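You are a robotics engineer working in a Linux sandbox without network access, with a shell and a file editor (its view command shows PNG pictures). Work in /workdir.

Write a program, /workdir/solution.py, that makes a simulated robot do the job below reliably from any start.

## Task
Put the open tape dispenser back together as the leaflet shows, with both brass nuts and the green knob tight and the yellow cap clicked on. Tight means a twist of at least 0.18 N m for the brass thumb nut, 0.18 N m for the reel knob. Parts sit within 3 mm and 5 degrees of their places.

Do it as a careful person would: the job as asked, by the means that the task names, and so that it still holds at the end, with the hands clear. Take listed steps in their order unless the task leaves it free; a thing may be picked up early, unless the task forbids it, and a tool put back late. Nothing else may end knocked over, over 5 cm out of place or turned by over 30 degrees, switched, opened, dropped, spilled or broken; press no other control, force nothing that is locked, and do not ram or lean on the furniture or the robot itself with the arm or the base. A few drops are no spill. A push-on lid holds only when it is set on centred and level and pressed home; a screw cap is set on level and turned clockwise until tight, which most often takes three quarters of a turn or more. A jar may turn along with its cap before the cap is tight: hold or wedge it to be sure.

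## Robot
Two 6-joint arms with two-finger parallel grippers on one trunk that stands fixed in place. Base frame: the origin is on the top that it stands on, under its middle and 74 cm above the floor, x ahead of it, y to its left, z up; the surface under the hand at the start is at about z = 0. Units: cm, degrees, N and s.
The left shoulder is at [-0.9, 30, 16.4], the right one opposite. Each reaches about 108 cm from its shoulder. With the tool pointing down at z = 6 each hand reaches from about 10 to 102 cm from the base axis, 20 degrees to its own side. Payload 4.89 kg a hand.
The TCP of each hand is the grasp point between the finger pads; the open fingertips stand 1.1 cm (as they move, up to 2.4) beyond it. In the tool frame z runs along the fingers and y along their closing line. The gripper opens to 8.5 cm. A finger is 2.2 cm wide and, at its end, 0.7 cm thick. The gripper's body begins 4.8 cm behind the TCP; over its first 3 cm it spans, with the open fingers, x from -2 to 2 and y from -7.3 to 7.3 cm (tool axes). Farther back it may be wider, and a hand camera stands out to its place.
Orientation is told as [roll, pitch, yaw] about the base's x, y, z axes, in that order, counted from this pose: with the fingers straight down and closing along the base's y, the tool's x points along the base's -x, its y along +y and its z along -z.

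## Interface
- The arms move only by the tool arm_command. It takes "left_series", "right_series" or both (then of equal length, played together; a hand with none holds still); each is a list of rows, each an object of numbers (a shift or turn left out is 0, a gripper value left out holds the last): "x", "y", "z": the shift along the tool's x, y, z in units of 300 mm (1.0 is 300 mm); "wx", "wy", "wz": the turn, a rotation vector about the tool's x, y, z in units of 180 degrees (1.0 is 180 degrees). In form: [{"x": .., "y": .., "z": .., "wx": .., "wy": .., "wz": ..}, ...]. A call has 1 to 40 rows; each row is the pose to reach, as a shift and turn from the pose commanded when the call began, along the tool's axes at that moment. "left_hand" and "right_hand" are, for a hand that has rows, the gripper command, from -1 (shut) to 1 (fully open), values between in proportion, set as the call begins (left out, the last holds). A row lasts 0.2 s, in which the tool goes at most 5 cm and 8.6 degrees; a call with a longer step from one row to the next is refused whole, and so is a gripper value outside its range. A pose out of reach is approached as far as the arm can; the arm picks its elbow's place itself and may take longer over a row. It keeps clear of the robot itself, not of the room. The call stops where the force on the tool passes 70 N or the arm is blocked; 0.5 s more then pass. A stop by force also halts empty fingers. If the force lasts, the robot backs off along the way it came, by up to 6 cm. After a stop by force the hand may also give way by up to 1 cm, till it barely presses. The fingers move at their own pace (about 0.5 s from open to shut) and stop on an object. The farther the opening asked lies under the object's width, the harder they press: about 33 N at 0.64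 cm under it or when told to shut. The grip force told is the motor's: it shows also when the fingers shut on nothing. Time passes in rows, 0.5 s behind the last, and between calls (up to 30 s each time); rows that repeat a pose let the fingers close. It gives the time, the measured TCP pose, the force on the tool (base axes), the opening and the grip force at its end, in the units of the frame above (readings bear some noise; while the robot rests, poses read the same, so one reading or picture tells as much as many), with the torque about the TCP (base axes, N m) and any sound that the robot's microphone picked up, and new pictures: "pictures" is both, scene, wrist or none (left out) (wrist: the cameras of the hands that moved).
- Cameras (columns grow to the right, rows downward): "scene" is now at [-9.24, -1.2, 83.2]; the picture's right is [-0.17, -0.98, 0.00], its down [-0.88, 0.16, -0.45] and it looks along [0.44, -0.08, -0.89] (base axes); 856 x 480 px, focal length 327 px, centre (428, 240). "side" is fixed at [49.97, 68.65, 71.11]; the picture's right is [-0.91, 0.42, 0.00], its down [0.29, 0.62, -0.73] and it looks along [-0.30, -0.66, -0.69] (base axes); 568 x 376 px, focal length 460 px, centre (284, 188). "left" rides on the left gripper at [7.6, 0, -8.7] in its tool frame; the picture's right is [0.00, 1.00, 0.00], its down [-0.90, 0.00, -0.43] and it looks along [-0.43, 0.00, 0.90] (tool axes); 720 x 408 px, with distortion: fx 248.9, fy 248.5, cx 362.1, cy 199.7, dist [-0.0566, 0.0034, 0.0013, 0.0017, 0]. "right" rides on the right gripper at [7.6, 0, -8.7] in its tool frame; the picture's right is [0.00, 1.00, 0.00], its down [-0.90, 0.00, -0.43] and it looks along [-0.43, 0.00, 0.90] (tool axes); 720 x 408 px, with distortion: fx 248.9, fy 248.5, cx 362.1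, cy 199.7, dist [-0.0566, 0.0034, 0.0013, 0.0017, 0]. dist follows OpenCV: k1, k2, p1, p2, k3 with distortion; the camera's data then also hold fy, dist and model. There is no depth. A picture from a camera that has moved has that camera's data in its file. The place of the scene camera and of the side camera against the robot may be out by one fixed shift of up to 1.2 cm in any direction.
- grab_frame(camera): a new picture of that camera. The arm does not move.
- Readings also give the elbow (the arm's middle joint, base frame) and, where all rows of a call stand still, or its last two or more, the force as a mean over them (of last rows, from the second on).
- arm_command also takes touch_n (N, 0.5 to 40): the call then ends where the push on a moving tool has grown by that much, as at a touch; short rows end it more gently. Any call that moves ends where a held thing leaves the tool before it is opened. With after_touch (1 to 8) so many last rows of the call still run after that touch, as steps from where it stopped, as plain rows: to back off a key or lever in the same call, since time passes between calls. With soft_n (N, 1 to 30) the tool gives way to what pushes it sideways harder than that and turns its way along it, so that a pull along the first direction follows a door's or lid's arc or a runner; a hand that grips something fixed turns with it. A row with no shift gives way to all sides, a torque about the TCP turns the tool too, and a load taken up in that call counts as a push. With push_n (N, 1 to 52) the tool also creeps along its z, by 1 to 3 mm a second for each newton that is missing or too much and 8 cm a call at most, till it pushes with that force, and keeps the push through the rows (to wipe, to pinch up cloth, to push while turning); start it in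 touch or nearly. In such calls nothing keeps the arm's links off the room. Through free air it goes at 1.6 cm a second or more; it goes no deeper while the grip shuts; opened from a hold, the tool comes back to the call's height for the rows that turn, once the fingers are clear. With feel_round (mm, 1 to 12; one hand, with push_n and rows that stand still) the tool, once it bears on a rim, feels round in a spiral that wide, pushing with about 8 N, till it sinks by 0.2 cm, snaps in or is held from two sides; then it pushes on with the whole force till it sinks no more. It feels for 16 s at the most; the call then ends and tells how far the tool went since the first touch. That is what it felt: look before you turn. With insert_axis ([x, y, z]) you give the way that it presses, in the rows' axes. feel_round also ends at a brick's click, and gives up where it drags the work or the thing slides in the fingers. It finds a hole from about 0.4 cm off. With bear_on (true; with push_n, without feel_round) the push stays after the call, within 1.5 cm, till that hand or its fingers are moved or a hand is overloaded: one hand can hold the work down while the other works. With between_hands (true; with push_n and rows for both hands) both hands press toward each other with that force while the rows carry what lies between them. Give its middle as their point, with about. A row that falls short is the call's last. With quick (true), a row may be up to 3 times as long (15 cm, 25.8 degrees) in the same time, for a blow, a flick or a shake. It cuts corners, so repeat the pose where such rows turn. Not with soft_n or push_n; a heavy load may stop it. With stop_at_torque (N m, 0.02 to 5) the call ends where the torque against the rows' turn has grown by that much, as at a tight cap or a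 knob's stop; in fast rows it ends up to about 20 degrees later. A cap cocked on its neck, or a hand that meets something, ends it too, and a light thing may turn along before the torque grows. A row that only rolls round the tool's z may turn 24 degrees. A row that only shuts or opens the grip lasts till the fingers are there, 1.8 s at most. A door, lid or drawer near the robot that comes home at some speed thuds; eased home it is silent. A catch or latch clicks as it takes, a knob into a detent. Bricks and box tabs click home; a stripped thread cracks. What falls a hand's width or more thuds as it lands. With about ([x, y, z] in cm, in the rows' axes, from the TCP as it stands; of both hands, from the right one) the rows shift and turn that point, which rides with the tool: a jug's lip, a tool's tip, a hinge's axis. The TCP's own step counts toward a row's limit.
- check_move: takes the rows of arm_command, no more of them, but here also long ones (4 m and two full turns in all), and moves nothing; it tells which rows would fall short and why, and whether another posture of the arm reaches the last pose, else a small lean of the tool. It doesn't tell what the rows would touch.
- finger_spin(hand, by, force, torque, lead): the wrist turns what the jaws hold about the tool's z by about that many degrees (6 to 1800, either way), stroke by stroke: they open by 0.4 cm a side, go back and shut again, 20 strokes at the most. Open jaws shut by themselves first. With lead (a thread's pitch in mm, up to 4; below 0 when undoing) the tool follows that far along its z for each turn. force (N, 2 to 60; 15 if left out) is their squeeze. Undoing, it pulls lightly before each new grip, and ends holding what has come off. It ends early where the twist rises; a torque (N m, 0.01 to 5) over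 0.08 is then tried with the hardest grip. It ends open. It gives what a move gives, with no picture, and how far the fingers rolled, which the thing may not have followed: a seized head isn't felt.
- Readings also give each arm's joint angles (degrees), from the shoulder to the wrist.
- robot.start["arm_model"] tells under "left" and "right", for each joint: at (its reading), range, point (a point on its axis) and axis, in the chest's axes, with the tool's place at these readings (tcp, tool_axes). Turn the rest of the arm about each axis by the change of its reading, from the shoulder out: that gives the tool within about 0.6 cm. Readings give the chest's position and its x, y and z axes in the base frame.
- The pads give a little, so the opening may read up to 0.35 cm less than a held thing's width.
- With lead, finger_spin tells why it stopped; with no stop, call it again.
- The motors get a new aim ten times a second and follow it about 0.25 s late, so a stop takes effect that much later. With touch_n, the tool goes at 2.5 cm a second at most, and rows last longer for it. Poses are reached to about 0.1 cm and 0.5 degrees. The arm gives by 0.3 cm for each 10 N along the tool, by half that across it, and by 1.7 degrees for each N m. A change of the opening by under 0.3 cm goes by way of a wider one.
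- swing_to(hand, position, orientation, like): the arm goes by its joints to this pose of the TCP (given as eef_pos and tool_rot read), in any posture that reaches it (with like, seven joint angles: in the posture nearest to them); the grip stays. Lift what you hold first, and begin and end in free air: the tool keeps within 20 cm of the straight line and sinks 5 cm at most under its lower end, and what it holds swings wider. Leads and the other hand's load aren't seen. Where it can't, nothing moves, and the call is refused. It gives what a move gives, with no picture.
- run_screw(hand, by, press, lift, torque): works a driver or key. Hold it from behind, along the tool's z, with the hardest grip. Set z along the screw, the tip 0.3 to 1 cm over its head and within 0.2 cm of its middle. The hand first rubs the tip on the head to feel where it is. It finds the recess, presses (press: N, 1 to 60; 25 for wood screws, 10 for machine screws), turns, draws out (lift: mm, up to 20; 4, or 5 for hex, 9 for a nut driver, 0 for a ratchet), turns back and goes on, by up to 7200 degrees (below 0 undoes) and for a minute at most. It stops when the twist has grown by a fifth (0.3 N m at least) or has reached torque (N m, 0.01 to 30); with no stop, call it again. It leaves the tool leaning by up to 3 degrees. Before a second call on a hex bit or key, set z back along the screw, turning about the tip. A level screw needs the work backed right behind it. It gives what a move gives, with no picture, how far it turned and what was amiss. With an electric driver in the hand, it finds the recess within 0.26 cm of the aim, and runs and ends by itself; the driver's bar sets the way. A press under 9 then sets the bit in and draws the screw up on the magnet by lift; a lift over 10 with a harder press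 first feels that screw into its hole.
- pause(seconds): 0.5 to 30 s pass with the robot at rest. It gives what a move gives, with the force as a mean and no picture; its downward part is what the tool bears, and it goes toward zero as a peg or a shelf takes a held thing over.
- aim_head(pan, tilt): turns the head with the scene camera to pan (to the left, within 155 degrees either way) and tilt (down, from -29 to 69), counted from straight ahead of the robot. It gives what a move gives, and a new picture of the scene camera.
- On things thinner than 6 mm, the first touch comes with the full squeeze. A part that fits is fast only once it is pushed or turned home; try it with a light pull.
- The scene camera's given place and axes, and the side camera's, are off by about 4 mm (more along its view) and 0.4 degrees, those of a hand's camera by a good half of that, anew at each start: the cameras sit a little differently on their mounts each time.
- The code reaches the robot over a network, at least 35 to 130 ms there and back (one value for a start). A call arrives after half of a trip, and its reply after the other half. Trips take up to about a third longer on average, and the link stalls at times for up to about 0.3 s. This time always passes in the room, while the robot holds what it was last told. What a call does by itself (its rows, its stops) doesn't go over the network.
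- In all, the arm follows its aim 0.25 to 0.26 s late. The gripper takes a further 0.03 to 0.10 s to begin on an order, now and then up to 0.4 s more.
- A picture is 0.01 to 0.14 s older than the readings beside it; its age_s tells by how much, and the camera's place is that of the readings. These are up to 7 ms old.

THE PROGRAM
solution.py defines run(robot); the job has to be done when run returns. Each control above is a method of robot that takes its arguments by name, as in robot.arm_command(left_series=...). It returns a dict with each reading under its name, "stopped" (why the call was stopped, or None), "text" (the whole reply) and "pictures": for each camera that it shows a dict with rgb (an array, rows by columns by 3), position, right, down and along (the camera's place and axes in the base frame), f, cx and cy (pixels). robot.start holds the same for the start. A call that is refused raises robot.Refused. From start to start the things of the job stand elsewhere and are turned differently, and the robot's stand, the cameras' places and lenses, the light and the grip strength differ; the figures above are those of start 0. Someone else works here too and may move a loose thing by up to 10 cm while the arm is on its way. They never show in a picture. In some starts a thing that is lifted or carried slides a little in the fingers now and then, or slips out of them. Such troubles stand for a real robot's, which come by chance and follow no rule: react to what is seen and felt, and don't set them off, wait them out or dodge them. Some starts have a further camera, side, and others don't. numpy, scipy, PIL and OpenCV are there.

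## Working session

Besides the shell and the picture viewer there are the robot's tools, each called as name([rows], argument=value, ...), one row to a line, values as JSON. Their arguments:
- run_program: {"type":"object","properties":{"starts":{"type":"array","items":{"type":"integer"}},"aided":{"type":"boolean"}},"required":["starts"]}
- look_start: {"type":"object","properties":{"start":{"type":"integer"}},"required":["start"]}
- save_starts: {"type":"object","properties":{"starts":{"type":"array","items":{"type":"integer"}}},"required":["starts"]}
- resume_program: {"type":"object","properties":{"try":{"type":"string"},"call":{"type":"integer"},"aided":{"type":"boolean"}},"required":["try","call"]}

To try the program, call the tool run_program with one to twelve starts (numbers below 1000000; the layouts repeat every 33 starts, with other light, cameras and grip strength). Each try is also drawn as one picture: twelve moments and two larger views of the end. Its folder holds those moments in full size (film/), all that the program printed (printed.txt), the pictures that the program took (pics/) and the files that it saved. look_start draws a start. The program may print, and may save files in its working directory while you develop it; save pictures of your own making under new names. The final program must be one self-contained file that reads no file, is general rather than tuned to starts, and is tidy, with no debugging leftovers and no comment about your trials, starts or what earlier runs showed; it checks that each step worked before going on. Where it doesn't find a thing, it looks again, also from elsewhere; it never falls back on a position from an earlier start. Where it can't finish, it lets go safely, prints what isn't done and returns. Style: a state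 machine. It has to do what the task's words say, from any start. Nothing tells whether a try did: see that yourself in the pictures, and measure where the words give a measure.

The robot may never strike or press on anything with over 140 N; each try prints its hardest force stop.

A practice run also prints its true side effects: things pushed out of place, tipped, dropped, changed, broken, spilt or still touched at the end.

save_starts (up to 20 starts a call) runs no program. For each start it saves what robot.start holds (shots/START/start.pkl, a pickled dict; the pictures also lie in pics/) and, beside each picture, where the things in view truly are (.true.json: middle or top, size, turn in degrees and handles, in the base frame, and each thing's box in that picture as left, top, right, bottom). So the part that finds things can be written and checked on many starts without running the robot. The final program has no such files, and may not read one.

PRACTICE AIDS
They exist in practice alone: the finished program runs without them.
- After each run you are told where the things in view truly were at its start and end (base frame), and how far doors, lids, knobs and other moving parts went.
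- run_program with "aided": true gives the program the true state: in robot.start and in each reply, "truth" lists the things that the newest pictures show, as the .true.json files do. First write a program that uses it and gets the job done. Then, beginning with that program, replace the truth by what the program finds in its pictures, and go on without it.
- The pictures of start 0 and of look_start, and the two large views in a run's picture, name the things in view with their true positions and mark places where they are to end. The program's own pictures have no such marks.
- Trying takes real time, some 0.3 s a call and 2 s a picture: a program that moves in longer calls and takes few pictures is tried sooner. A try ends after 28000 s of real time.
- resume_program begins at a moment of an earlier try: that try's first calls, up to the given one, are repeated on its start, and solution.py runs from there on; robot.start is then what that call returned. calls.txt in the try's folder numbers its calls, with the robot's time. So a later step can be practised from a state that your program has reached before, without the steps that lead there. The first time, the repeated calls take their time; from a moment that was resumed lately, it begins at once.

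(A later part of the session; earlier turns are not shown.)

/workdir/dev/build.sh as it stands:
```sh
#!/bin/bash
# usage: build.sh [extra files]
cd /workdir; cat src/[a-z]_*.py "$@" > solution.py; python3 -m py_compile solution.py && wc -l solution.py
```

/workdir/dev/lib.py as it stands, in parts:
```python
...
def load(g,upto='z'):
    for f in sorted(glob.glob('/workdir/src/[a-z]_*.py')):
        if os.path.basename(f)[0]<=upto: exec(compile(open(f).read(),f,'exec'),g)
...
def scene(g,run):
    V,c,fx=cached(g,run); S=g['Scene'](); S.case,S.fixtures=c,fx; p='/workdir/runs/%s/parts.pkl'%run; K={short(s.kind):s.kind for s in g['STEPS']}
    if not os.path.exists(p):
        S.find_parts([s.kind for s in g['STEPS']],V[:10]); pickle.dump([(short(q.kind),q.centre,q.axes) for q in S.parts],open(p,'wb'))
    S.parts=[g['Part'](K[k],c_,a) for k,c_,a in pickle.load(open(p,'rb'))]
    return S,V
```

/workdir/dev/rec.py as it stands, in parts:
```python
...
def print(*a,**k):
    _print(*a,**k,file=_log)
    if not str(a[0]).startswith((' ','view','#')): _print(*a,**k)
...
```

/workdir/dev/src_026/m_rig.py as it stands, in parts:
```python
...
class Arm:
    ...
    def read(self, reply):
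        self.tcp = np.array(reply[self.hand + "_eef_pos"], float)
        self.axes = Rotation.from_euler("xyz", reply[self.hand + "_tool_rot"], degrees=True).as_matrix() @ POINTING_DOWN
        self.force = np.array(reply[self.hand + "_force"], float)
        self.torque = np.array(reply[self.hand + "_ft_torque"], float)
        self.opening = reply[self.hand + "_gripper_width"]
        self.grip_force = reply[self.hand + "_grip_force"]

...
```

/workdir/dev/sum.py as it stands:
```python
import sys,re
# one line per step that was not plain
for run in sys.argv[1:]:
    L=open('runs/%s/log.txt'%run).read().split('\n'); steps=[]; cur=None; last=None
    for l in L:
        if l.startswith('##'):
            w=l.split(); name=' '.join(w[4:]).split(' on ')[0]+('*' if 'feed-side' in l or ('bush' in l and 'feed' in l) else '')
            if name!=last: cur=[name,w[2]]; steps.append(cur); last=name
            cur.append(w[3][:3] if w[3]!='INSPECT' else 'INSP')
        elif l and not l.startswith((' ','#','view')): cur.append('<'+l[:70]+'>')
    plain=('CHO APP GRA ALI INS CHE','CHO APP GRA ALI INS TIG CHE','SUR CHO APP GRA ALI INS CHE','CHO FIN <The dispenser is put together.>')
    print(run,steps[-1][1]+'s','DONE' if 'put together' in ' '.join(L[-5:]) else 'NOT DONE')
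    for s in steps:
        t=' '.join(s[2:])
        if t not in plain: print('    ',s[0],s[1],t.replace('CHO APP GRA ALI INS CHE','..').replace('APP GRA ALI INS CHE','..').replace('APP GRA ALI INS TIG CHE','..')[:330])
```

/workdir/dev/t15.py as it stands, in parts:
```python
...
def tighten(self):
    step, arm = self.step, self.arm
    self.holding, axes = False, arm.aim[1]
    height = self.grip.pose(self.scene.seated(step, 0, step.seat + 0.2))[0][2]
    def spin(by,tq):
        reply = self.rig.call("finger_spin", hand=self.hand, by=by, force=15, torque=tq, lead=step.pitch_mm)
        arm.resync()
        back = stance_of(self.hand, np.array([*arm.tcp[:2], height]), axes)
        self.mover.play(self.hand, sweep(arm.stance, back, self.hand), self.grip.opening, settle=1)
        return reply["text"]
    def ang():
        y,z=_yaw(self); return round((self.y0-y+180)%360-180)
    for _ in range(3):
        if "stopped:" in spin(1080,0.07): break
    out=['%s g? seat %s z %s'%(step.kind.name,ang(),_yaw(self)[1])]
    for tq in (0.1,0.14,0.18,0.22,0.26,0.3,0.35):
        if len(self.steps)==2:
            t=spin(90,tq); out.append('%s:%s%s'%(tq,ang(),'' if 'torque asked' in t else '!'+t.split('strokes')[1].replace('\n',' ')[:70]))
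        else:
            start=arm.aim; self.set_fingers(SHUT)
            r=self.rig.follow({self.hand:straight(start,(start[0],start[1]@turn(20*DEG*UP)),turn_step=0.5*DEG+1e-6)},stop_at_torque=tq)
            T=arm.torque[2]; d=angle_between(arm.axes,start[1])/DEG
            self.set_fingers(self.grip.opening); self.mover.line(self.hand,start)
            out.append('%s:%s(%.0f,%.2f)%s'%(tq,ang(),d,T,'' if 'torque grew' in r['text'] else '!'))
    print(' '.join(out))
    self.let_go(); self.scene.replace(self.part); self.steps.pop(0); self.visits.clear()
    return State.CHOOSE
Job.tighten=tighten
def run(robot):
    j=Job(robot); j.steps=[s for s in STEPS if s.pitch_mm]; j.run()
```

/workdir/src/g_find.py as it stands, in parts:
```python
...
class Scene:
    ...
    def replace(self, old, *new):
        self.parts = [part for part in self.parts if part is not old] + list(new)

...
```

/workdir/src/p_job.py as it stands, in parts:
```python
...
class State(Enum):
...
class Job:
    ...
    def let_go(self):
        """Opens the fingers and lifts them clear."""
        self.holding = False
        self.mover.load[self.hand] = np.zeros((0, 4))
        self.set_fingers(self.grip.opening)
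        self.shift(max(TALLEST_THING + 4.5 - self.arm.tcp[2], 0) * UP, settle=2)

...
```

run_program(starts=[18,26,17], aided=true)

```text
start 18: the program ran to its end; ended at 808 s after 201 calls; force stops 0; side effects: none; picture: runs/028_start18/film.png
truly, at the start (base frame, cm): open dispenser case middle [32.8, -1.5, 5.6], turned 82.0 degrees; brass bush middle [15.9, 35.0, 0.5], turned 53.0 degrees; pillar sleeve middle [45.1, 27.6, 2.0], turned 18.0 degrees; brass bush middle [48.4, 23.8, 0.5], turned 35.0 degrees; pillar sleeve middle [28.8, 41.5, 0.7], turned -176.0 degrees; ribbed feed roller middle [18.2, 44.4, 1.5], turned -166.0 degrees; rubber pinch roller middle [35.8, 22.2, 2.3], turned 48.0 degrees; bridge bar middle [40.7, 27.0, 2.3], turned 0.0 degrees; guide spool middle [46.9, 8.6, 2.0], turned 4.0 degrees; reel hub middle [36.2, -19.5, 2.3], turned -89.0 degrees; small tape roll middle [40.2, -32.6, 1.0], turned 106.0 degrees; reel flange middle [25.8, -32.4, 0.8], turned 27.0 degrees; brass thumb nut middle [28.5, 25.2, 1.6], turned 169.0 degrees; brass thumb nut middle [13.5, 25.2, 0.8], turned 43.0 degrees; shaft cap middle [13.1, -9.4, 0.7], turned 178.0 degrees; reel knob middle [16.9, -1.3, 0.8], turned 162.0 degrees
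truly, at the end (base frame, cm): open dispenser case middle [32.6, -1.5, 5.6], turned 83.0 degrees; brass bush middle [15.9, 35.0, 0.5], turned 53.0 degrees; pillar sleeve middle [45.1, 27.6, 2.0], turned 18.0 degrees; brass bush middle [48.4, 23.8, 0.5], turned 35.0 degrees; pillar sleeve middle [28.8, 41.5, 0.7], turned -176.0 degrees; ribbed feed roller middle [18.2, 44.4, 1.5], turned -166.0 degrees; rubber pinch roller middle [35.8, 22.2, 2.3], turned 48.0 degrees; bridge bar middle [40.7, 27.0, 2.3], turned 0.0 degrees; guide spool middle [46.9, 8.6, 2.0], turned 4.0 degrees; reel hub middle [36.2, -19.5, 2.3], turned -89.0 degrees; small tape roll middle [40.2, -32.6, 1.0], turned 106.0 degrees; reel flange middle [25.8, -32.4, 0.8], turned 27.0 degrees; brass thumb nut middle [37.1, -10.0, 10.3], turned 143.0 degrees; brass thumb nut middle [26.0, -8.5, 10.3], turned -16.0 degrees; shaft cap middle [13.1, -9.4, 0.7], turned 178.0 degrees; reel knob middle [31.8, 3.6, 10.6], turned -152.0 degrees
thumb nut g? seat -16 z 9.6 0.1:-16(0,-0.05) 0.14:-15(1,0.02) 0.18:-11(4,0.01) 0.22:0(12,0.06) 0.26:0(9,0.03) 0.3:0(9,0.03) 0.35:0(10,0.03)
thumb nut g? seat -12 z 9.6 0.1:-11 0.14:-3 0.18:0 0.22:0 0.26:0 0.3:0 0.35:0
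reel knob g? seat -18 z 9.8 0.1:-17(0,-0.05) 0.14:-16(1,-0.02) 0.18:-9(7,-0.06) 0.22:-8(1,0.03) 0.26:-1(9,0.02) 0.3:-1(0,-0.01) 0.35:0(0,0.04)
The dispenser is put together.

start 26: the program ran to its end; ended at 796 s after 199 calls; force stops 0; side effects: none; picture: runs/028_start26/film.png
truly, at the start (base frame, cm): open dispenser case middle [32.3, -5.3, 5.6], turned -176.0 degrees; brass bush middle [16.8, 21.7, 0.5], turned -104.0 degrees; pillar sleeve middle [48.4, 0.7, 2.0], turned -94.0 degrees; brass bush middle [39.5, 8.9, 0.8], turned 15.0 degrees; pillar sleeve middle [24.4, 38.0, 2.0], turned -1.0 degrees; ribbed feed roller middle [17.7, 30.6, 1.5], turned 173.0 degrees; rubber pinch roller middle [39.2, 42.9, 1.5], turned -43.0 degrees; bridge bar middle [40.7, 22.0, 2.3], turned 0.0 degrees; guide spool middle [18.1, -9.3, 2.0], turned -96.0 degrees; reel hub middle [24.9, -27.2, 2.3], turned 103.0 degrees; small tape roll middle [56.4, -39.1, 1.0], turned 89.0 degrees; reel flange middle [21.0, -41.4, 0.8], turned 23.0 degrees; brass thumb nut middle [32.5, 11.0, 1.6], turned 144.0 degrees; brass thumb nut middle [38.2, 31.7, 1.6], turned -93.0 degrees; shaft cap middle [35.1, -17.8, 0.7], turned 3.0 degrees; reel knob middle [44.2, -47.0, 0.8], turned 52.0 degrees
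truly, at the end (base frame, cm): open dispenser case middle [32.0, -5.2, 5.6], turned -174.0 degrees; brass bush middle [16.8, 21.7, 0.5], turned -104.0 degrees; pillar sleeve middle [48.4, 0.7, 2.0], turned -94.0 degrees; brass bush middle [39.5, 8.9, 0.8], turned 15.0 degrees; pillar sleeve middle [24.4, 38.0, 2.0], turned -1.0 degrees; ribbed feed roller middle [17.7, 30.6, 1.5], turned 173.0 degrees; rubber pinch roller middle [39.2, 42.9, 1.5], turned -43.0 degrees; bridge bar middle [40.7, 22.0, 2.3], turned 0.0 degrees; guide spool middle [18.1, -9.3, 2.0], turned -96.0 degrees; reel hub middle [24.9, -27.2, 2.3], turned 103.0 degrees; small tape roll middle [56.4, -39.1, 1.0], turned 89.0 degrees; reel flange middle [21.0, -41.4, 0.8], turned 23.0 degrees; brass thumb nut middle [39.1, 1.2, 10.3], turned 160.0 degrees; brass thumb nut middle [40.3, -10.0, 10.3], turned -106.0 degrees; shaft cap middle [35.1, -17.8, 0.7], turned 3.0 degrees; reel knob middle [27.2, -7.2, 10.6], turned 96.0 degrees
thumb nut g? seat -15 z 9.6 0.1:-15(0,-0.03) 0.14:-15(4,-0.06) 0.18:-12(8,-0.08) 0.22:-8(13,-0.12) 0.26:0(19,0.13)! 0.3:0(0,-0.02) 0.35:0(1,-0.02)
thumb nut g? seat -14 z 9.6 0.1:-17 0.14:-12 0.18:-12 0.22:-4 0.26:0 0.3:1 0.35:1
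reel knob g? seat -16 z 9.8 0.1:-16(1,-0.11) 0.14:-15(0,-0.12) 0.18:-13(2,0.01) 0.22:-8(4,-0.03) 0.26:0(9,0.00) 0.3:0(0,0.06) 0.35:0(0,0.06)
The dispenser is put together.

start 17: the program ran to its end; ended at 801 s after 197 calls; force stops 0; side effects: none; picture: runs/028_start17/film.png
truly, at the start (base frame, cm): open dispenser case middle [30.0, 14.8, 5.6], turned 177.0 degrees; brass bush middle [27.3, 54.5, 1.3], turned -88.0 degrees; pillar sleeve middle [21.7, 44.6, 0.7], turned 91.0 degrees; brass bush middle [29.1, 59.7, 0.5], turned 82.0 degrees; pillar sleeve middle [30.8, 26.9, 0.7], turned 4.0 degrees; ribbed feed roller middle [16.3, 28.6, 1.5], turned 14.0 degrees; rubber pinch roller middle [27.9, 34.7, 2.3], turned 6.0 degrees; bridge bar middle [40.7, 42.0, 2.3], turned 0.0 degrees; guide spool middle [22.8, 2.1, 2.0], turned 82.0 degrees; reel hub middle [15.0, -22.8, 2.3], turned 16.0 degrees; small tape roll middle [38.2, -17.4, 1.0], turned 180.0 degrees; reel flange middle [53.8, -17.1, 0.8], turned 175.0 degrees; brass thumb nut middle [44.9, 23.4, 0.8], turned -110.0 degrees; brass thumb nut middle [34.0, 43.4, 1.6], turned 44.0 degrees; shaft cap middle [43.6, 3.3, 0.7], turned 152.0 degrees; reel knob middle [38.7, -4.0, 0.8], turned 98.0 degrees
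truly, at the end (base frame, cm): open dispenser case middle [29.7, 15.0, 5.6], turned 177.0 degrees; brass bush middle [27.3, 54.5, 1.3], turned -88.0 degrees; pillar sleeve middle [21.7, 44.6, 0.7], turned 91.0 degrees; brass bush middle [29.1, 59.7, 0.5], turned 82.0 degrees; pillar sleeve middle [30.8, 26.9, 0.7], turned 4.0 degrees; ribbed feed roller middle [16.3, 28.6, 1.5], turned 14.0 degrees; rubber pinch roller middle [27.9, 34.7, 2.3], turned 6.0 degrees; bridge bar middle [40.7, 42.0, 2.3], turned 0.0 degrees; guide spool middle [22.8, 2.1, 2.0], turned 82.0 degrees; reel hub middle [15.0, -22.8, 2.3], turned 16.0 degrees; small tape roll middle [38.2, -17.4, 1.0], turned 180.0 degrees; reel flange middle [53.8, -17.1, 0.8], turned 175.0 degrees; brass thumb nut middle [37.2, 9.0, 10.3], turned -101.0 degrees; brass thumb nut middle [37.8, 20.2, 10.3], turned 15.0 degrees; shaft cap middle [43.6, 3.3, 0.7], turned 152.0 degrees; reel knob middle [24.6, 13.9, 10.6], turned 127.0 degrees
thumb nut g? seat -16 z 9.6 0.1:-16(0,-0.03) 0.14:-16(0,0.00) 0.18:-14(20,0.13)! 0.22:-13(20,0.11)! 0.26:-11(20,0.09)! 0.3:-10(20,0.09)! 0.35:-9(20,0.02)!
thumb nut g? seat -18 z 9.6 0.1:-10 0.14:-7 0.18:-3 0.22:-1 0.26:-1!: 2 0.3:-1!: 2 0.35:-1!: 2
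reel knob g? seat -15 z 9.8 0.1:-10(5,0.01) 0.14:-9(0,-0.11) 0.18:-8(1,0.02) 0.22:1(9,-0.05) 0.26:1(3,0.00) 0.3:1(3,0.03) 0.35:1(3,0.02)
The dispenser is put together.
```

```bash
cd /workdir && for s in 18 26 17; do grep -h "finger_spin" runs/028_start$s/log.txt | sed "s/.*'torque': \([0-9.]*\).*rolled: \([0-9-]*\).*strokes: \([0-9]*\)\(.*\)/\1=\2:\3\4/" | sed "s/stopped: the twist at the wrist rose to the torque asked for/TQ/; s/[]',]//g" | tr '\n' '|'; echo; done; grep -h "inserted" runs/028_start*/log.txt | tr '\n' ' '; echo; grep -A7 "INSERT thumb" runs/028_start26/log.txt | head -12 | cut -c1-250; python - <<'EOF'
import pickle
for run,ns in (('027_start26',(75,76,77)),):
  for n in ns:
    d=pickle.load(open('/workdir/runs/%s/v%03d.pkl'%(run,n),'rb'))
    print([(t['centre'],t['yaw'],t['tilt']) for t in d['truth'] if 'nut' in t['name'] or 'case' in t['name']])
EOF
```

```text
0.07=1020:7|0.07=1020:7|0.07=82:3 TQ|0.07=1070:7|0.07=1030:8 TQ|0.1=0:2 TQ|0.14=1:2 TQ|0.18=1:2 TQ|0.22=1:2 TQ|0.26=1:2 TQ|0.3=1:2 TQ|0.35=1:2 TQ|0.07=901:8|0.07=1080:7|0.07=136:3 TQ|
0.07=1080:7|0.07=1031:8 TQ|0.07=1080:7|0.07=1031:8 TQ|0.1=0:2 TQ|0.14=2:2 TQ|0.18=2:2 TQ|0.22=2:2 TQ|0.26=16:2 TQ|0.3=22:2 TQ|0.35=22:2 TQ|0.07=1030:7|0.07=1030:7|0.07=64:3 TQ|
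0.07=1080:7|0.07=1031:8 TQ|0.07=1080:7|0.07=1031:8 TQ|0.1=1:2 TQ|0.14=2:2 TQ|0.18=2:2 TQ|0.22=11:2 TQ|0.26=90:2|0.3=90:2|0.35=90:2|0.07=1080:8|0.07=1031:8 TQ|
# inserted 10.16 10.1 # inserted 10.2 10.1 # inserted 10.5 10.55 # inserted 10.25 10.1 # inserted 10.11 10.1 # inserted 10.52 10.55 # inserted 10.24 10.1 # inserted 10.16 10.1 # inserted 10.5 10.55 
## 50 106 INSERT thumb nut on the pinch-side stud
  107.8 l n2 {'touch_n': 5} -> [ 40.69 -10.41  14.03] [0.1, -0.1, -11.0] F[ 0.5  0.  -0.4] T[ 0.02  0.01 -0.04] w2.54 g33 
  108.8 l n2 {'touch_n': 5} -> [ 40.49 -10.4   14.  ] [0.1, -0.1, -11.0] F[-0.6  0.  -0.5] T[ 0.02 -0.02  0.01] w2.54 g34 
# engage [ 0.05 -0.02 11.98]
  110.1 l n2 {'touch_n': 6} -> [ 40.48 -10.39  13.01] [0.1, -0.1, -11.0] F[-0.4 -0.1  0.1] T[ 0.07 -0.01  0.02] w2.54 g34 ["stopped in row 2 (left hand): the force on the tool changed by as much as was asked; the commanded pose now lies on the row's 
# inserted 10.24 10.1
## 53 110 TIGHTEN thumb nut on the pinch-side stud
  171.1 finger_spin l n0 {'hand': 'left', 'by': 1080, 'force': 15, 'torque': 0.07, 'lead': 1.0} -> [ 40.51 -10.38  12.69] [0.8, 0.6, 168.7] F[-0.2 -0.3 -0.5] T[ 0.02 -0.01  0.01] w3.86 g0 ['fingers rolled: 1080.0', 'strokes: 7']
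--
## 95 324 INSERT thumb nut on the feed-side stud
  325.6 l n2 {'touch_n': 5} -> [39.89  0.79 14.09] [0.1, -0.1, -10.9] F[-0.2 -0.3 -1.1] T[-0.05 -0.01 -0.02] w2.58 g34 
# engage [-0.03  0.03 11.98]
[([32.4, -5.5, 5.6], -177.0, 0), ([32.5, 11.0, 1.6], 144.0, 0), ([38.2, 31.8, 1.6], -93.0, 2)]
[([32.4, -5.5, 5.6], -177.0, 0), ([32.5, 11.0, 1.6], 144.0, 0), ([40.4, -10.6, 13.7], -108.0, 2)]
[([32.4, -5.5, 5.6], -177.0, 0), ([32.5, 11.0, 1.6], 144.0, 0), ([40.5, -10.8, 10.3], -133.0, 0)]
```

```bash
cd /workdir && python - <<'EOF'
s=open('dev/t15.py').read()
s=s.replace("if len(self.steps)==2:","if 'pinch-side' not in str(step):").replace("(0.1,0.14,0.18,0.22,0.26,0.3,0.35)","(0.1,0.14,0.18,0.22,0.26,0.3,0.35,0.4)")
s=s.replace("""    self.let_go(); self.scene.replace(self.part); self.steps.pop(0); self.visits.clear()
    return State.CHOOSE""","""    self.let_go(); self.tight=True
    return State.CHECK""")
s=s[:s.index('def run(robot)')]
open('dev/t16.py','w').write(s)
EOF
dev/build.sh dev/rec.py dev/t16.py
```

```text
1762 solution.py
```

run_program(starts=[18,26,19], aided=true)

```text
start 18: the program ran to its end; ended at 1252 s after 505 calls; force stops 0; side effects: none; picture: runs/029_start18/film.png
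truly, at the start (base frame, cm): open dispenser case middle [32.8, -1.5, 5.6], turned 82.0 degrees; brass bush middle [15.9, 35.0, 0.5], turned 53.0 degrees; pillar sleeve middle [45.1, 27.6, 2.0], turned 18.0 degrees; brass bush middle [48.4, 23.8, 0.5], turned 35.0 degrees; pillar sleeve middle [28.8, 41.5, 0.7], turned -176.0 degrees; ribbed feed roller middle [18.2, 44.4, 1.5], turned -166.0 degrees; rubber pinch roller middle [35.8, 22.2, 2.3], turned 48.0 degrees; bridge bar middle [40.7, 27.0, 2.3], turned 0.0 degrees; guide spool middle [46.9, 8.6, 2.0], turned 4.0 degrees; reel hub middle [36.2, -19.5, 2.3], turned -89.0 degrees; small tape roll middle [40.2, -32.6, 1.0], turned 106.0 degrees; reel flange middle [25.8, -32.4, 0.8], turned 27.0 degrees; brass thumb nut middle [28.5, 25.2, 1.6], turned 169.0 degrees; brass thumb nut middle [13.5, 25.2, 0.8], turned 43.0 degrees; shaft cap middle [13.1, -9.4, 0.7], turned 178.0 degrees; reel knob middle [16.9, -1.3, 0.8], turned 162.0 degrees
truly, at the end (base frame, cm): open dispenser case middle [32.7, -1.5, 5.6], turned 81.0 degrees; brass bush middle [32.8, -9.4, 5.5], turned 105.0 degrees; pillar sleeve middle [26.0, -8.3, 7.0], turned -28.0 degrees; brass bush middle [30.3, -9.0, 5.5], turned 58.0 degrees; pillar sleeve middle [37.1, -10.0, 7.0], turned -161.0 degrees; ribbed feed roller middle [32.8, -9.4, 7.4], turned -70.0 degrees; rubber pinch roller middle [30.4, -9.0, 7.4], turned 34.0 degrees; bridge bar middle [29.6, -16.9, 1.3], turned -64.0 degrees; guide spool middle [46.9, 8.6, 2.0], turned 4.0 degrees; reel hub middle [36.4, -19.9, 2.3], turned -84.0 degrees; small tape roll middle [40.2, -32.6, 1.0], turned 106.0 degrees; reel flange middle [25.8, -32.4, 0.8], turned 27.0 degrees; brass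 thumb nut middle [28.5, 25.2, 1.6], turned 169.0 degrees; brass thumb nut middle [13.5, 25.2, 0.8], turned 43.0 degrees; shaft cap middle [13.1, -9.4, 0.7], turned 178.0 degrees; reel knob middle [16.9, -1.3, 0.8], turned 162.0 degrees
The bridge bar left the fingers.
The bridge bar left the fingers.
Giving up: survey was tried too often.
Not done: bridge bar on the row of shafts; thumb nut on the pinch-side stud; thumb nut on the feed-side stud; guide spool on the guide shaft; cap on the guide shaft; reel hub on the spindle; tape roll on the spindle; reel flange on the spindle; reel knob on the spindle

start 26: the program ran to its end; ended at 4278 s after 766 calls; force stops 0; side effects: none; picture: runs/029_start26/film.png
truly, at the start (base frame, cm): open dispenser case middle [32.3, -5.3, 5.6], turned -176.0 degrees; brass bush middle [16.8, 21.7, 0.5], turned -104.0 degrees; pillar sleeve middle [48.4, 0.7, 2.0], turned -94.0 degrees; brass bush middle [39.5, 8.9, 0.8], turned 15.0 degrees; pillar sleeve middle [24.4, 38.0, 2.0], turned -1.0 degrees; ribbed feed roller middle [17.7, 30.6, 1.5], turned 173.0 degrees; rubber pinch roller middle [39.2, 42.9, 1.5], turned -43.0 degrees; bridge bar middle [40.7, 22.0, 2.3], turned 0.0 degrees; guide spool middle [18.1, -9.3, 2.0], turned -96.0 degrees; reel hub middle [24.9, -27.2, 2.3], turned 103.0 degrees; small tape roll middle [56.4, -39.1, 1.0], turned 89.0 degrees; reel flange middle [21.0, -41.4, 0.8], turned 23.0 degrees; brass thumb nut middle [32.5, 11.0, 1.6], turned 144.0 degrees; brass thumb nut middle [38.2, 31.7, 1.6], turned -93.0 degrees; shaft cap middle [35.1, -17.8, 0.7], turned 3.0 degrees; reel knob middle [44.2, -47.0, 0.8], turned 52.0 degrees
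truly, at the end (base frame, cm): open dispenser case middle [32.4, -5.0, 5.6], turned -175.0 degrees; brass bush middle [40.2, -5.5, 5.5], turned -72.0 degrees; pillar sleeve middle [39.7, 1.3, 7.0], turned 117.0 degrees; brass bush middle [40.0, -3.1, 5.5], turned -64.0 degrees; pillar sleeve middle [40.6, -9.9, 7.0], turned -17.0 degrees; ribbed feed roller middle [40.0, -3.1, 7.4], turned -171.0 degrees; rubber pinch roller middle [40.2, -5.5, 7.4], turned -133.0 degrees; bridge bar middle [40.1, -4.3, 9.3], turned 4.0 degrees; guide spool middle [34.5, 0.2, 7.0], turned -14.0 degrees; reel hub middle [27.5, -6.8, 7.3], turned 119.0 degrees; small tape roll middle [27.6, -6.7, 7.3], turned 175.0 degrees; reel flange middle [35.9, -34.1, 0.8], turned 94.0 degrees; brass thumb nut middle [39.6, 1.3, 10.3], turned 124.0 degrees; brass thumb nut middle [40.6, -9.9, 10.3], turned -149.0 degrees; shaft cap middle [34.5, 0.2, 9.7], turned -29.0 degrees; reel knob middle [44.2, -47.0, 0.8], turned 52.0 degrees
thumb nut g? seat 1 z 9.6 0.1:4(3,0.07) 0.14:9(7,-0.06) 0.18:13(5,-0.02) 0.22:17(4,0.05) 0.26:20(3,-0.05) 0.3:23(4,0.03) 0.35:28(5,-0.14) 0.4:34(19,0.28)!
thumb nut g? seat 4 z 9.6 0.1:12 0.14:12 0.18:18 0.22:21 0.26:22 0.3:30 0.35:35 0.4:37!: 4
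No way in align: no free way
No way in approach: no free way
No way in align: no free way
No way in align: no free way
No way in align: no free way
No way in align: no free way
No way in align: no free way
No way in align: no free way
No way in align: no free way
No way in align: no free way
No way in align: no free way
No way in align: no free way
The tape roll left the fingers.
No way in approach: no free way
No way in approach: no free way
No way in approach: no free way
No way in approach: no free way
No way in approach: no free way
No way in approach: no free way
No way in approach: no free way
No way in approach: no free way
No way in approach: no free way
No way in approach: no free way
No way in approach: no free way
No way in approach: no free way
No way in approach: no free way
No way in approach: no free way
No way in approach: no free way
No way in approach: no free way
No way in approach: no free way
No way in approach: no free way
No way in approach: no free way
No way in approach: no free way
Giving up: inspect was tried too often.
Not done: reel flange on the spindle; reel knob on the spindle

start 19: the program ran to its end; ended at 1396 s after 469 calls; force stops 0; side effects: none; picture: runs/029_start19/film.png
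truly, at the start (base frame, cm): open dispenser case middle [23.4, 1.1, 5.6], turned -88.0 degrees; brass bush middle [22.2, 31.2, 1.3], turned -89.0 degrees; pillar sleeve middle [40.8, 24.8, 2.0], turned 132.0 degrees; brass bush middle [38.4, 20.1, 0.5], turned 137.0 degrees; pillar sleeve middle [36.3, 14.0, 2.0], turned -19.0 degrees; ribbed feed roller middle [36.0, 46.9, 1.5], turned -62.0 degrees; rubber pinch roller middle [20.0, 23.6, 2.3], turned -64.0 degrees; bridge bar middle [30.7, 32.0, 2.3], turned 0.0 degrees; guide spool middle [14.2, -15.6, 2.0], turned 103.0 degrees; reel hub middle [24.1, -24.1, 2.3], turned 6.0 degrees; small tape roll middle [26.9, -38.0, 1.0], turned -151.0 degrees; reel flange middle [3.6, -12.3, 0.8], turned -14.0 degrees; brass thumb nut middle [36.1, -3.2, 0.8], turned -118.0 degrees; brass thumb nut middle [38.8, 8.4, 0.8], turned -80.0 degrees; reel knob middle [7.0, 10.9, 0.8], turned -171.0 degrees; dispenser leaflet middle [54.2, 5.0, 13.3], turned -90.0 degrees
truly, at the end (base frame, cm): open dispenser case middle [23.0, 1.4, 5.6], turned -87.0 degrees; brass bush middle [21.4, 9.1, 5.5], turned -153.0 degrees; pillar sleeve middle [17.0, 8.9, 7.0], turned 105.0 degrees; pillar sleeve middle [28.2, 9.5, 7.0], turned -31.0 degrees; ribbed feed roller middle [21.4, 9.1, 7.4], turned 11.0 degrees; rubber pinch roller middle [23.8, 9.2, 7.4], turned -108.0 degrees; bridge bar middle [22.6, 9.2, 9.3], turned -87.0 degrees; guide spool middle [17.9, 3.7, 7.0], turned 88.0 degrees; reel hub middle [24.7, -3.5, 7.3], turned 6.0 degrees; small tape roll middle [24.7, -3.5, 7.3], turned -121.0 degrees; reel flange middle [24.6, -3.6, 9.0], turned -29.0 degrees; brass thumb nut middle [17.0, 8.9, 10.3], turned -150.0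 degrees; brass thumb nut middle [28.2, 9.5, 10.3], turned -78.0 degrees; shaft cap middle [17.9, 3.7, 9.7], turned 53.0 degrees; reel knob middle [24.7, -3.5, 10.6], turned -170.0 degrees; dispenser leaflet middle [54.2, 5.0, 13.3], turned -90.0 degrees
thumb nut g? seat 0 z 9.6 0.1:6(6,-0.02) 0.14:13(6,-0.01) 0.18:14(4,-0.06) 0.22:18(8,-0.06) 0.26:21(12,-0.11) 0.3:26(19,0.21)! 0.35:28(19,0.20)! 0.4:30(20,0.10)!
thumb nut g? seat 10 z 9.6 0.1:11 0.14:18 0.18:18 0.22:20 0.26:25 0.3:28 0.35:31!: 2 0.4:32!: 2
reel knob g? seat -10 z 9.8 0.1:-9 0.14:-2 0.18:1 0.22:6 0.26:13 0.3:24 0.35:26 0.4:28
The dispenser is put together.
```

```bash
cd /workdir; python dev/sum.py 029_start18 029_start26 029_start19; grep -n "bridge bar" runs/029_start18/log.txt | head -3; awk '/APPROACH bridge bar/{c=1} c' runs/029_start18/log.txt | grep -v "^view.*left $\|n[0-9]* {'[a-z]*_hand': -0.86}" | cut -c1-230 | head -90
```

```text
029_start18 377s NOT DONE
     bush* 141 CHO APP GRA SET ..
     feed roller 215 CHO APP GRA SET ..
     sleeve* 290 CHO INSP APP GRA SET ..
     bridge bar 377 CHO APP GRA ALI <The bridge bar left the fingers.> SUR CHO INSP APP GRA ALI <The bridge bar left the fingers.> SUR CHO INSP APP GRA INSP SUR CHO CHE SUR CHO CHE SUR CHO CHE SUR CHO CHE SUR CHO CHE SUR CHO CHE SUR CHO CHE SUR CHO CHE <Giving up: survey was tried too often.> FIN <Not done: bridge bar on the row of shafts; thumb nu
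029_start26 1718s NOT DONE
     bush* 161 CHO INSP APP GRA SET ..
     sleeve* 341 CHO APP INSP SUR CHO APP INSP APP GRA SET ..
     thumb nut 586 CHO APP GRA ALI INS TIG <thumb nut g? seat 1 z 9.6 0.1:4(3,0.07) 0.14:9(7,-0.06) 0.18:13(5,-0.0> CHE
     thumb nut* 822 CHO APP GRA ALI INS TIG <thumb nut g? seat 4 z 9.6 0.1:12 0.14:12 0.18:18 0.22:21 0.26:22 0.3:3> CHE
     guide spool 1101 CHO APP GRA ALI <No way in align: no free way> SET APP <No way in approach: no free way> CHO INSP ..
     cap 1251 CHO APP GRA ALI <No way in align: no free way> SET APP GRA ALI <No way in align: no free way> SET APP GRA INSP SUR CHO INSP ..
     tape roll 1458 CHO APP GRA ALI <No way in align: no free way> SET APP GRA ALI <No way in align: no free way> SET APP GRA ALI <No way in align: no free way> SET APP GRA ALI <No way in align: no free way> SET APP GRA ALI <No way in align: no free way> SET APP GRA ALI <No way in align: no free way> SET APP GRA ALI <No way in align: no free way> S
     reel flange 1718 CHO APP GRA INSP APP <No way in approach: no free way> CHO INSP APP <No way in approach: no free way> CHO INSP APP GRA SET APP <No way in approach: no free way> CHO INSP APP <No way in approach: no free way> CHO INSP APP <No way in approach: no free way> CHO INSP APP <No way in approach: no free way> CHO INSP APP <No way in appr
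029_start19 1394s DONE
     feed roller 193 CHO APP INSP SUR CHO APP GRA SET ..
     thumb nut 423 CHO APP GRA ALI INS TIG <thumb nut g? seat 0 z 9.6 0.1:6(6,-0.02) 0.14:13(6,-0.01) 0.18:14(4,-0> CHE
     thumb nut* 695 CHO APP GRA ALI INS TIG <thumb nut g? seat 10 z 9.6 0.1:11 0.14:18 0.18:18 0.22:20 0.26:25 0.3:> CHE
     cap 981 CHO APP GRA SET ..
     reel knob 1118 CHO APP GRA ALI INS TIG <reel knob g? seat -10 z 9.8 0.1:-9 0.14:-2 0.18:1 0.22:6 0.26:13 0.3:2> CHE
282:## 177 377 CHOOSE bridge bar on the row of shafts
283:## 177 377 APPROACH bridge bar on the row of shafts
287:## 179 380 GRASP bridge bar on the row of shafts
## 177 377 APPROACH bridge bar on the row of shafts
  380.4 l n13 {'left_hand': 0.32} -> [40.65 27.14  8.12] [0.1, -0.1, -90.2] F[0.2 0.3 0. ] T[-0.01  0.    0.  ] w5.61 g0 
view 52 left true [40.7, 27.0, 2.3] tilt 0 off(tool) [-0.01 -0.06 -0.  ]
# approach True [40.72 27.02  2.3 ] [-0.04  0.02  0.  ] 0.73
## 179 380 GRASP bridge bar on the row of shafts
  381.6 l n2 {'left_hand': -0.06} -> [40.77 27.14  5.6 ] [0.1, -0.1, -90.2] F[0.3 0.2 0.1] T[-0.01  0.02 -0.02] w4.01 g0 
  382.9 l n2 {'touch_n': 5} -> [40.74 26.91  4.15] [0.1, -0.1, -90.2] F[ 0.6  0.  -0.4] T[ 0.   -0.02  0.03] w4.01 g0 
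  383.8 l n2 {'touch_n': 5} -> [40.73 26.91  4.15] [0.1, -0.1, -90.2] F[0.  0.2 0.2] T[ 0.01  0.01 -0.01] w4.01 g0 
  384.8 l n2 {'touch_n': 5} -> [40.72 27.03  4.14] [0.1, -0.1, -90.2] F[ 0.3 -0.7 -0.4] T[-0.01 -0.02  0.  ] w4.01 g0 
  386.4 l n4 {'left_hand': -1.0} -> [40.73 27.03  4.15] [0.1, -0.1, -90.2] F[ 0.9 -0.7  0.3] T[0. 0. 0.] w2.62 g40 
view 53 left true [40.7, 27.0, 2.3] tilt 0 off(tool) [-0.02 -0.02  0.  ]
# grip [-0.04 -0.    0.  ] 0.0 0.79
## 185 386 ALIGN bridge bar on the row of shafts
  388.7 l n16 {} -> [41.72 16.06 15.2 ] [0.1, 0.7, -63.4] F[-0.3  0.4 -0.5] T[ 0.   -0.02 -0.02] w0.01 g31 ['stopped in row 8 (left hand): the held thing left the tool; the commanded pose is now the measured one']
The bridge bar left the fingers.
  390.3 l n4 {'left_hand': -0.06} -> [41.77 16.1  15.22] [0.2, 0.7, -63.4] F[ 0.4 -0.3  0.7] T[ 0.02  0.04 -0.01] w4.00 g0 
  391.4 l n3 {} -> [41.76 16.11 15.9 ] [0.2, 0.7, -63.4] F[0.3 0.3 0.5] T[-0.01 -0.01  0.01] w4.00 g0 
## 188 391 SURVEY bridge bar on the row of shafts
view 54 left true [49.4, 27.3, 0.3] tilt 0 off(tool) [0.31 8.65 2.13]
view 55 left true [49.4, 27.3, 0.3] tilt 0 off(tool) [-6.54  6.03 -0.48]
view 56 left true [49.4, 27.3, 0.3] tilt 0 off(tool) [-8.69 -1.98  0.25]
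view 57 left true [49.4, 27.3, 0.3] tilt 0 off(tool) [-1.12 -8.66  1.79]
view 58 left true [49.4, 27.3, 0.3] tilt 0 off(tool) [ 6.66 -4.59  3.74]
view 59 right true [49.4, 27.3, 0.3] tilt 0 off(tool) [-0.23 -8.68  2.01]
view 60 right true [49.4, 27.3, 0.3] tilt 0 off(tool) [-6.9  -5.6  -0.63]
view 61 right true [49.4, 27.3, 0.3] tilt 0 off(tool) [-8.54  2.53  0.23]
view 62 right true [49.4, 27.3, 0.3] tilt 0 off(tool) [-0.57  8.68  1.93]
view 63 right true [49.4, 27.3, 0.3] tilt 0 off(tool) [6.95 4.1  3.79]
# survey case [32.71 -1.53  0.  ] 0.6
## 208 420 CHOOSE bridge bar on the row of shafts
## 208 420 INSPECT bridge bar on the row of shafts
view 64 left true [49.4, 27.3, 0.3] tilt 0 off(tool) [-0.03 -0.03 -0.01]
view 65 left true [49.4, 27.3, 0.3] tilt 0 off(tool) [ 0.03 -0.03 -0.01]
view 66 left true [49.4, 27.3, 0.3] tilt 0 off(tool) [0.03 0.03 0.01]
view 67 left true [49.4, 27.3, 0.3] tilt 0 off(tool) [-0.03  0.03  0.01]
# inspect 4 [49.41 27.33  0.3 ] 0.0 0.93
## 216 472 APPROACH bridge bar on the row of shafts
  476.3 l n16 {'left_hand': 0.32} -> [49.37 27.35  8.15] [-0.2, 0.0, 81.2] F[-0.7  0.9  0.4] T[ 0.01 -0.03  0.04] w5.63 g0 
view 68 left true [49.4, 27.3, 0.3] tilt 0 off(tool) [ 0.03  0.   -0.  ]
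# approach True [49.42 27.3   0.3 ] [ 0.01 -0.03 -0.  ] 0.9
## 218 476 GRASP bridge bar on the row of shafts
  477.5 l n2 {'left_hand': -0.06} -> [49.39 27.25  3.27] [-0.1, 0.0, 81.2] F[ 0.2 -0.3  0. ] T[-0.03 -0.02  0.  ] w4.03 g0 
  478.6 l n2 {'touch_n': 5} -> [49.5  27.24  2.51] [-0.1, 0.0, 81.2] F[-0.5  0.4  0.8] T[ 0.   -0.05 -0.04] w4.03 g0 
  479.5 l n2 {'touch_n': 5} -> [49.5  27.34  2.62] [-0.2, 0.0, 81.2] F[ 0.  -0.5 -0.3] T[-0.01  0.02  0.04] w4.03 g0 
  480.5 l n2 {'touch_n': 5} -> [49.41 27.36  2.6 ] [-0.2, 0.0, 81.2] F[0.5 0.3 0.2] T[ 0.02 -0.01 -0.01] w4.03 g0 
  482.1 l n4 {'left_hand': -1.0} -> [49.41 27.36  2.6 ] [-0.1, 0.0, 81.2] F[ 0.3  0.  -0.2] T[ 0.03 -0.02  0.01] w2.59 g40 
view 69 left true [49.4, 27.3, 0.3] tilt 0 off(tool) [-0.    0.02 -0.  ]
# grip [-0.01  0.   -0.  ] 0.0 0.84
## 224 482 ALIGN bridge bar on the row of shafts
  486.6 l n16 {} -> [31.51 -9.15 15.33] [-0.2, 0.0, -8.6] F[ 0.1  0.3 -0.6] T[ 0.    0.   -0.03] w0.00 g30 ['stopped in row 16 (left hand): the held thing left the tool; the commanded pose is now the measured one']
The bridge bar left the fingers.
  488.4 l n4 {'left_hand': -0.06} -> [31.51 -9.15 15.33] [-0.1, 0.0, -8.6] F[-0.9  1.  -0.4] T[ 0.02  0.   -0.02] w4.00 g0 
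  489.5 l n3 {} -> [31.48 -9.15 15.79] [-0.2, 0.0, -8.6] F[ 0.  -0.1 -0.8] T[ 0.02  0.05 -0.02] w4.00 g0 
## 227 490 SURVEY bridge bar on the row of shafts
view 70 left true [29.6, -17.0, 1.0] tilt 33 off(tool) [-37.84 -29.29  -8.09]
view 71 left true [29.6, -17.0, 1.0] tilt 33 off(tool) [ -1.07 -48.51  -1.1 ]
view 72 left true [29.6, -17.0, 1.0] tilt 33 off(tool) [ 39.08 -27.75   7.64]
view 73 left true [29.6, -17.0, 1.0] tilt 33 off(tool) [36.83 30.    9.95]
view 74 left true [29.6, -17.0, 1.0] tilt 33 off(tool) [-8.33 47.74 -2.63]
view 75 right true [29.6, -17.0, 1.0] tilt 33 off(tool) [46.89  9.23  8.43]
view 76 right true [29.6, -17.0, 1.0] tilt 33 off(tool) [ 34.53 -31.38  13.34]
view 77 right true [29.6, -17.0, 1.0] tilt 33 off(tool) [ -5.88 -48.14  -1.97]
view 78 right true [29.6, -17.0, 1.0] tilt 33 off(tool) [-45.79  -8.2  -13.84]
view 79 right true [29.6, -17.0, 1.0] tilt 33 off(tool) [-28.63  38.39  -7.86]
# survey case [32.72 -1.54  0.  ] 0.59
## 247 522 CHOOSE bridge bar on the row of shafts
## 247 522 INSPECT bridge bar on the row of shafts
view 80 right true [29.6, -17.0, 1.0] tilt 33 off(tool) [ 0.4  -0.05 -0.59]
view 81 right true [29.6, -17.0, 1.0] tilt 33 off(tool) [-0.17 -0.11 -0.68]
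view 82 right true [29.6, -17.0, 1.0] tilt 33 off(tool) [ 0.19  0.04 -0.68]
view 83 right true [29.6, -17.0, 1.0] tilt 33 off(tool) [-0.12  0.12 -0.69]
# inspect 4 [ 29.64 -17.07   0.3 ] 0.0 0.52
## 255 573 APPROACH bridge bar on the row of shafts
  580.0 r n27 {'right_hand': 0.11} -> [ 29.76 -17.12   7.9 ] [0.1, 0.1, 28.0] F[ 0.4 -0.4  0.5] T[-0.02  0.01  0.02] w4.68 g0 
view 84 right true [29.6, -17.0, 1.0] tilt 33 off(tool) [ 0.01  0.08 -0.7 ]
# approach True [ 29.85 -16.81   0.3 ] [ 0.21  0.26 -0.  ] 0.37
## 257 580 GRASP bridge bar on the row of shafts
  581.2 r n2 {'right_hand': -0.27} -> [ 29.93 -16.81   3.68] [0.1, 0.1, 28.0] F[ 0.4  0.6 -0.4] T[ 0.02 -0.01  0.  ] w3.10 g0 
  582.4 r n2 {'touch_n': 5} -> [ 29.8  -16.83   2.55] [0.1, 0.1, 28.0] F[ 0.6 -0.5  0.4] T[-0.02  0.01  0.02] w3.10 g0 
  584.0 r n4 {'right_hand': -1.0} -> [ 29.81 -16.82   2.47] [0.1, 0.1, 28.0] F[ 0.5 -0.1  0.4] T[0.   0.01 0.01] w0.63 g39 
  585.5 r n4 {'right_hand': -0.27} -> [ 29.81 -16.82   2.46] [0.1, 0.1, 28.0] F[ 0.6 -0.6  0. ] T[ 0.02  0.   -0.01] w3.06 g0 
  587.1 r n5 {} -> [ 29.9  -16.78  15.97] [0.1, 0.1, 28.0] F[-0.5 -0.8  0.1] T[ 0.01 -0.01  0.02] w3.06 g0 
## 262 587 INSPECT bridge bar on the row of shafts
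view 85 right true [29.6, -16.9, 1.3] tilt 90 off(tool) [ 0.38  0.26 -0.93]
view 86 right true [29.6, -16.9, 1.3] tilt 90 off(tool) [ 0.08  0.04 -1.03]
view 87 right true [29.6, -16.9, 1.3] tilt 90 off(tool) [ 0.47 -0.26 -0.89]
view 88 right true [29.6, -16.9, 1.3] tilt 90 off(tool) [-0.4  -0.13 -0.95]
# inspect 4 [ 29.84 -18.16   0.3 ] 0.0 -0.25
## 270 604 SURVEY bridge bar on the row of shafts
view 89 left true [29.6, -16.9, 1.3] tilt 90 off(tool) [-0.01 -0.16 -1.02]
```

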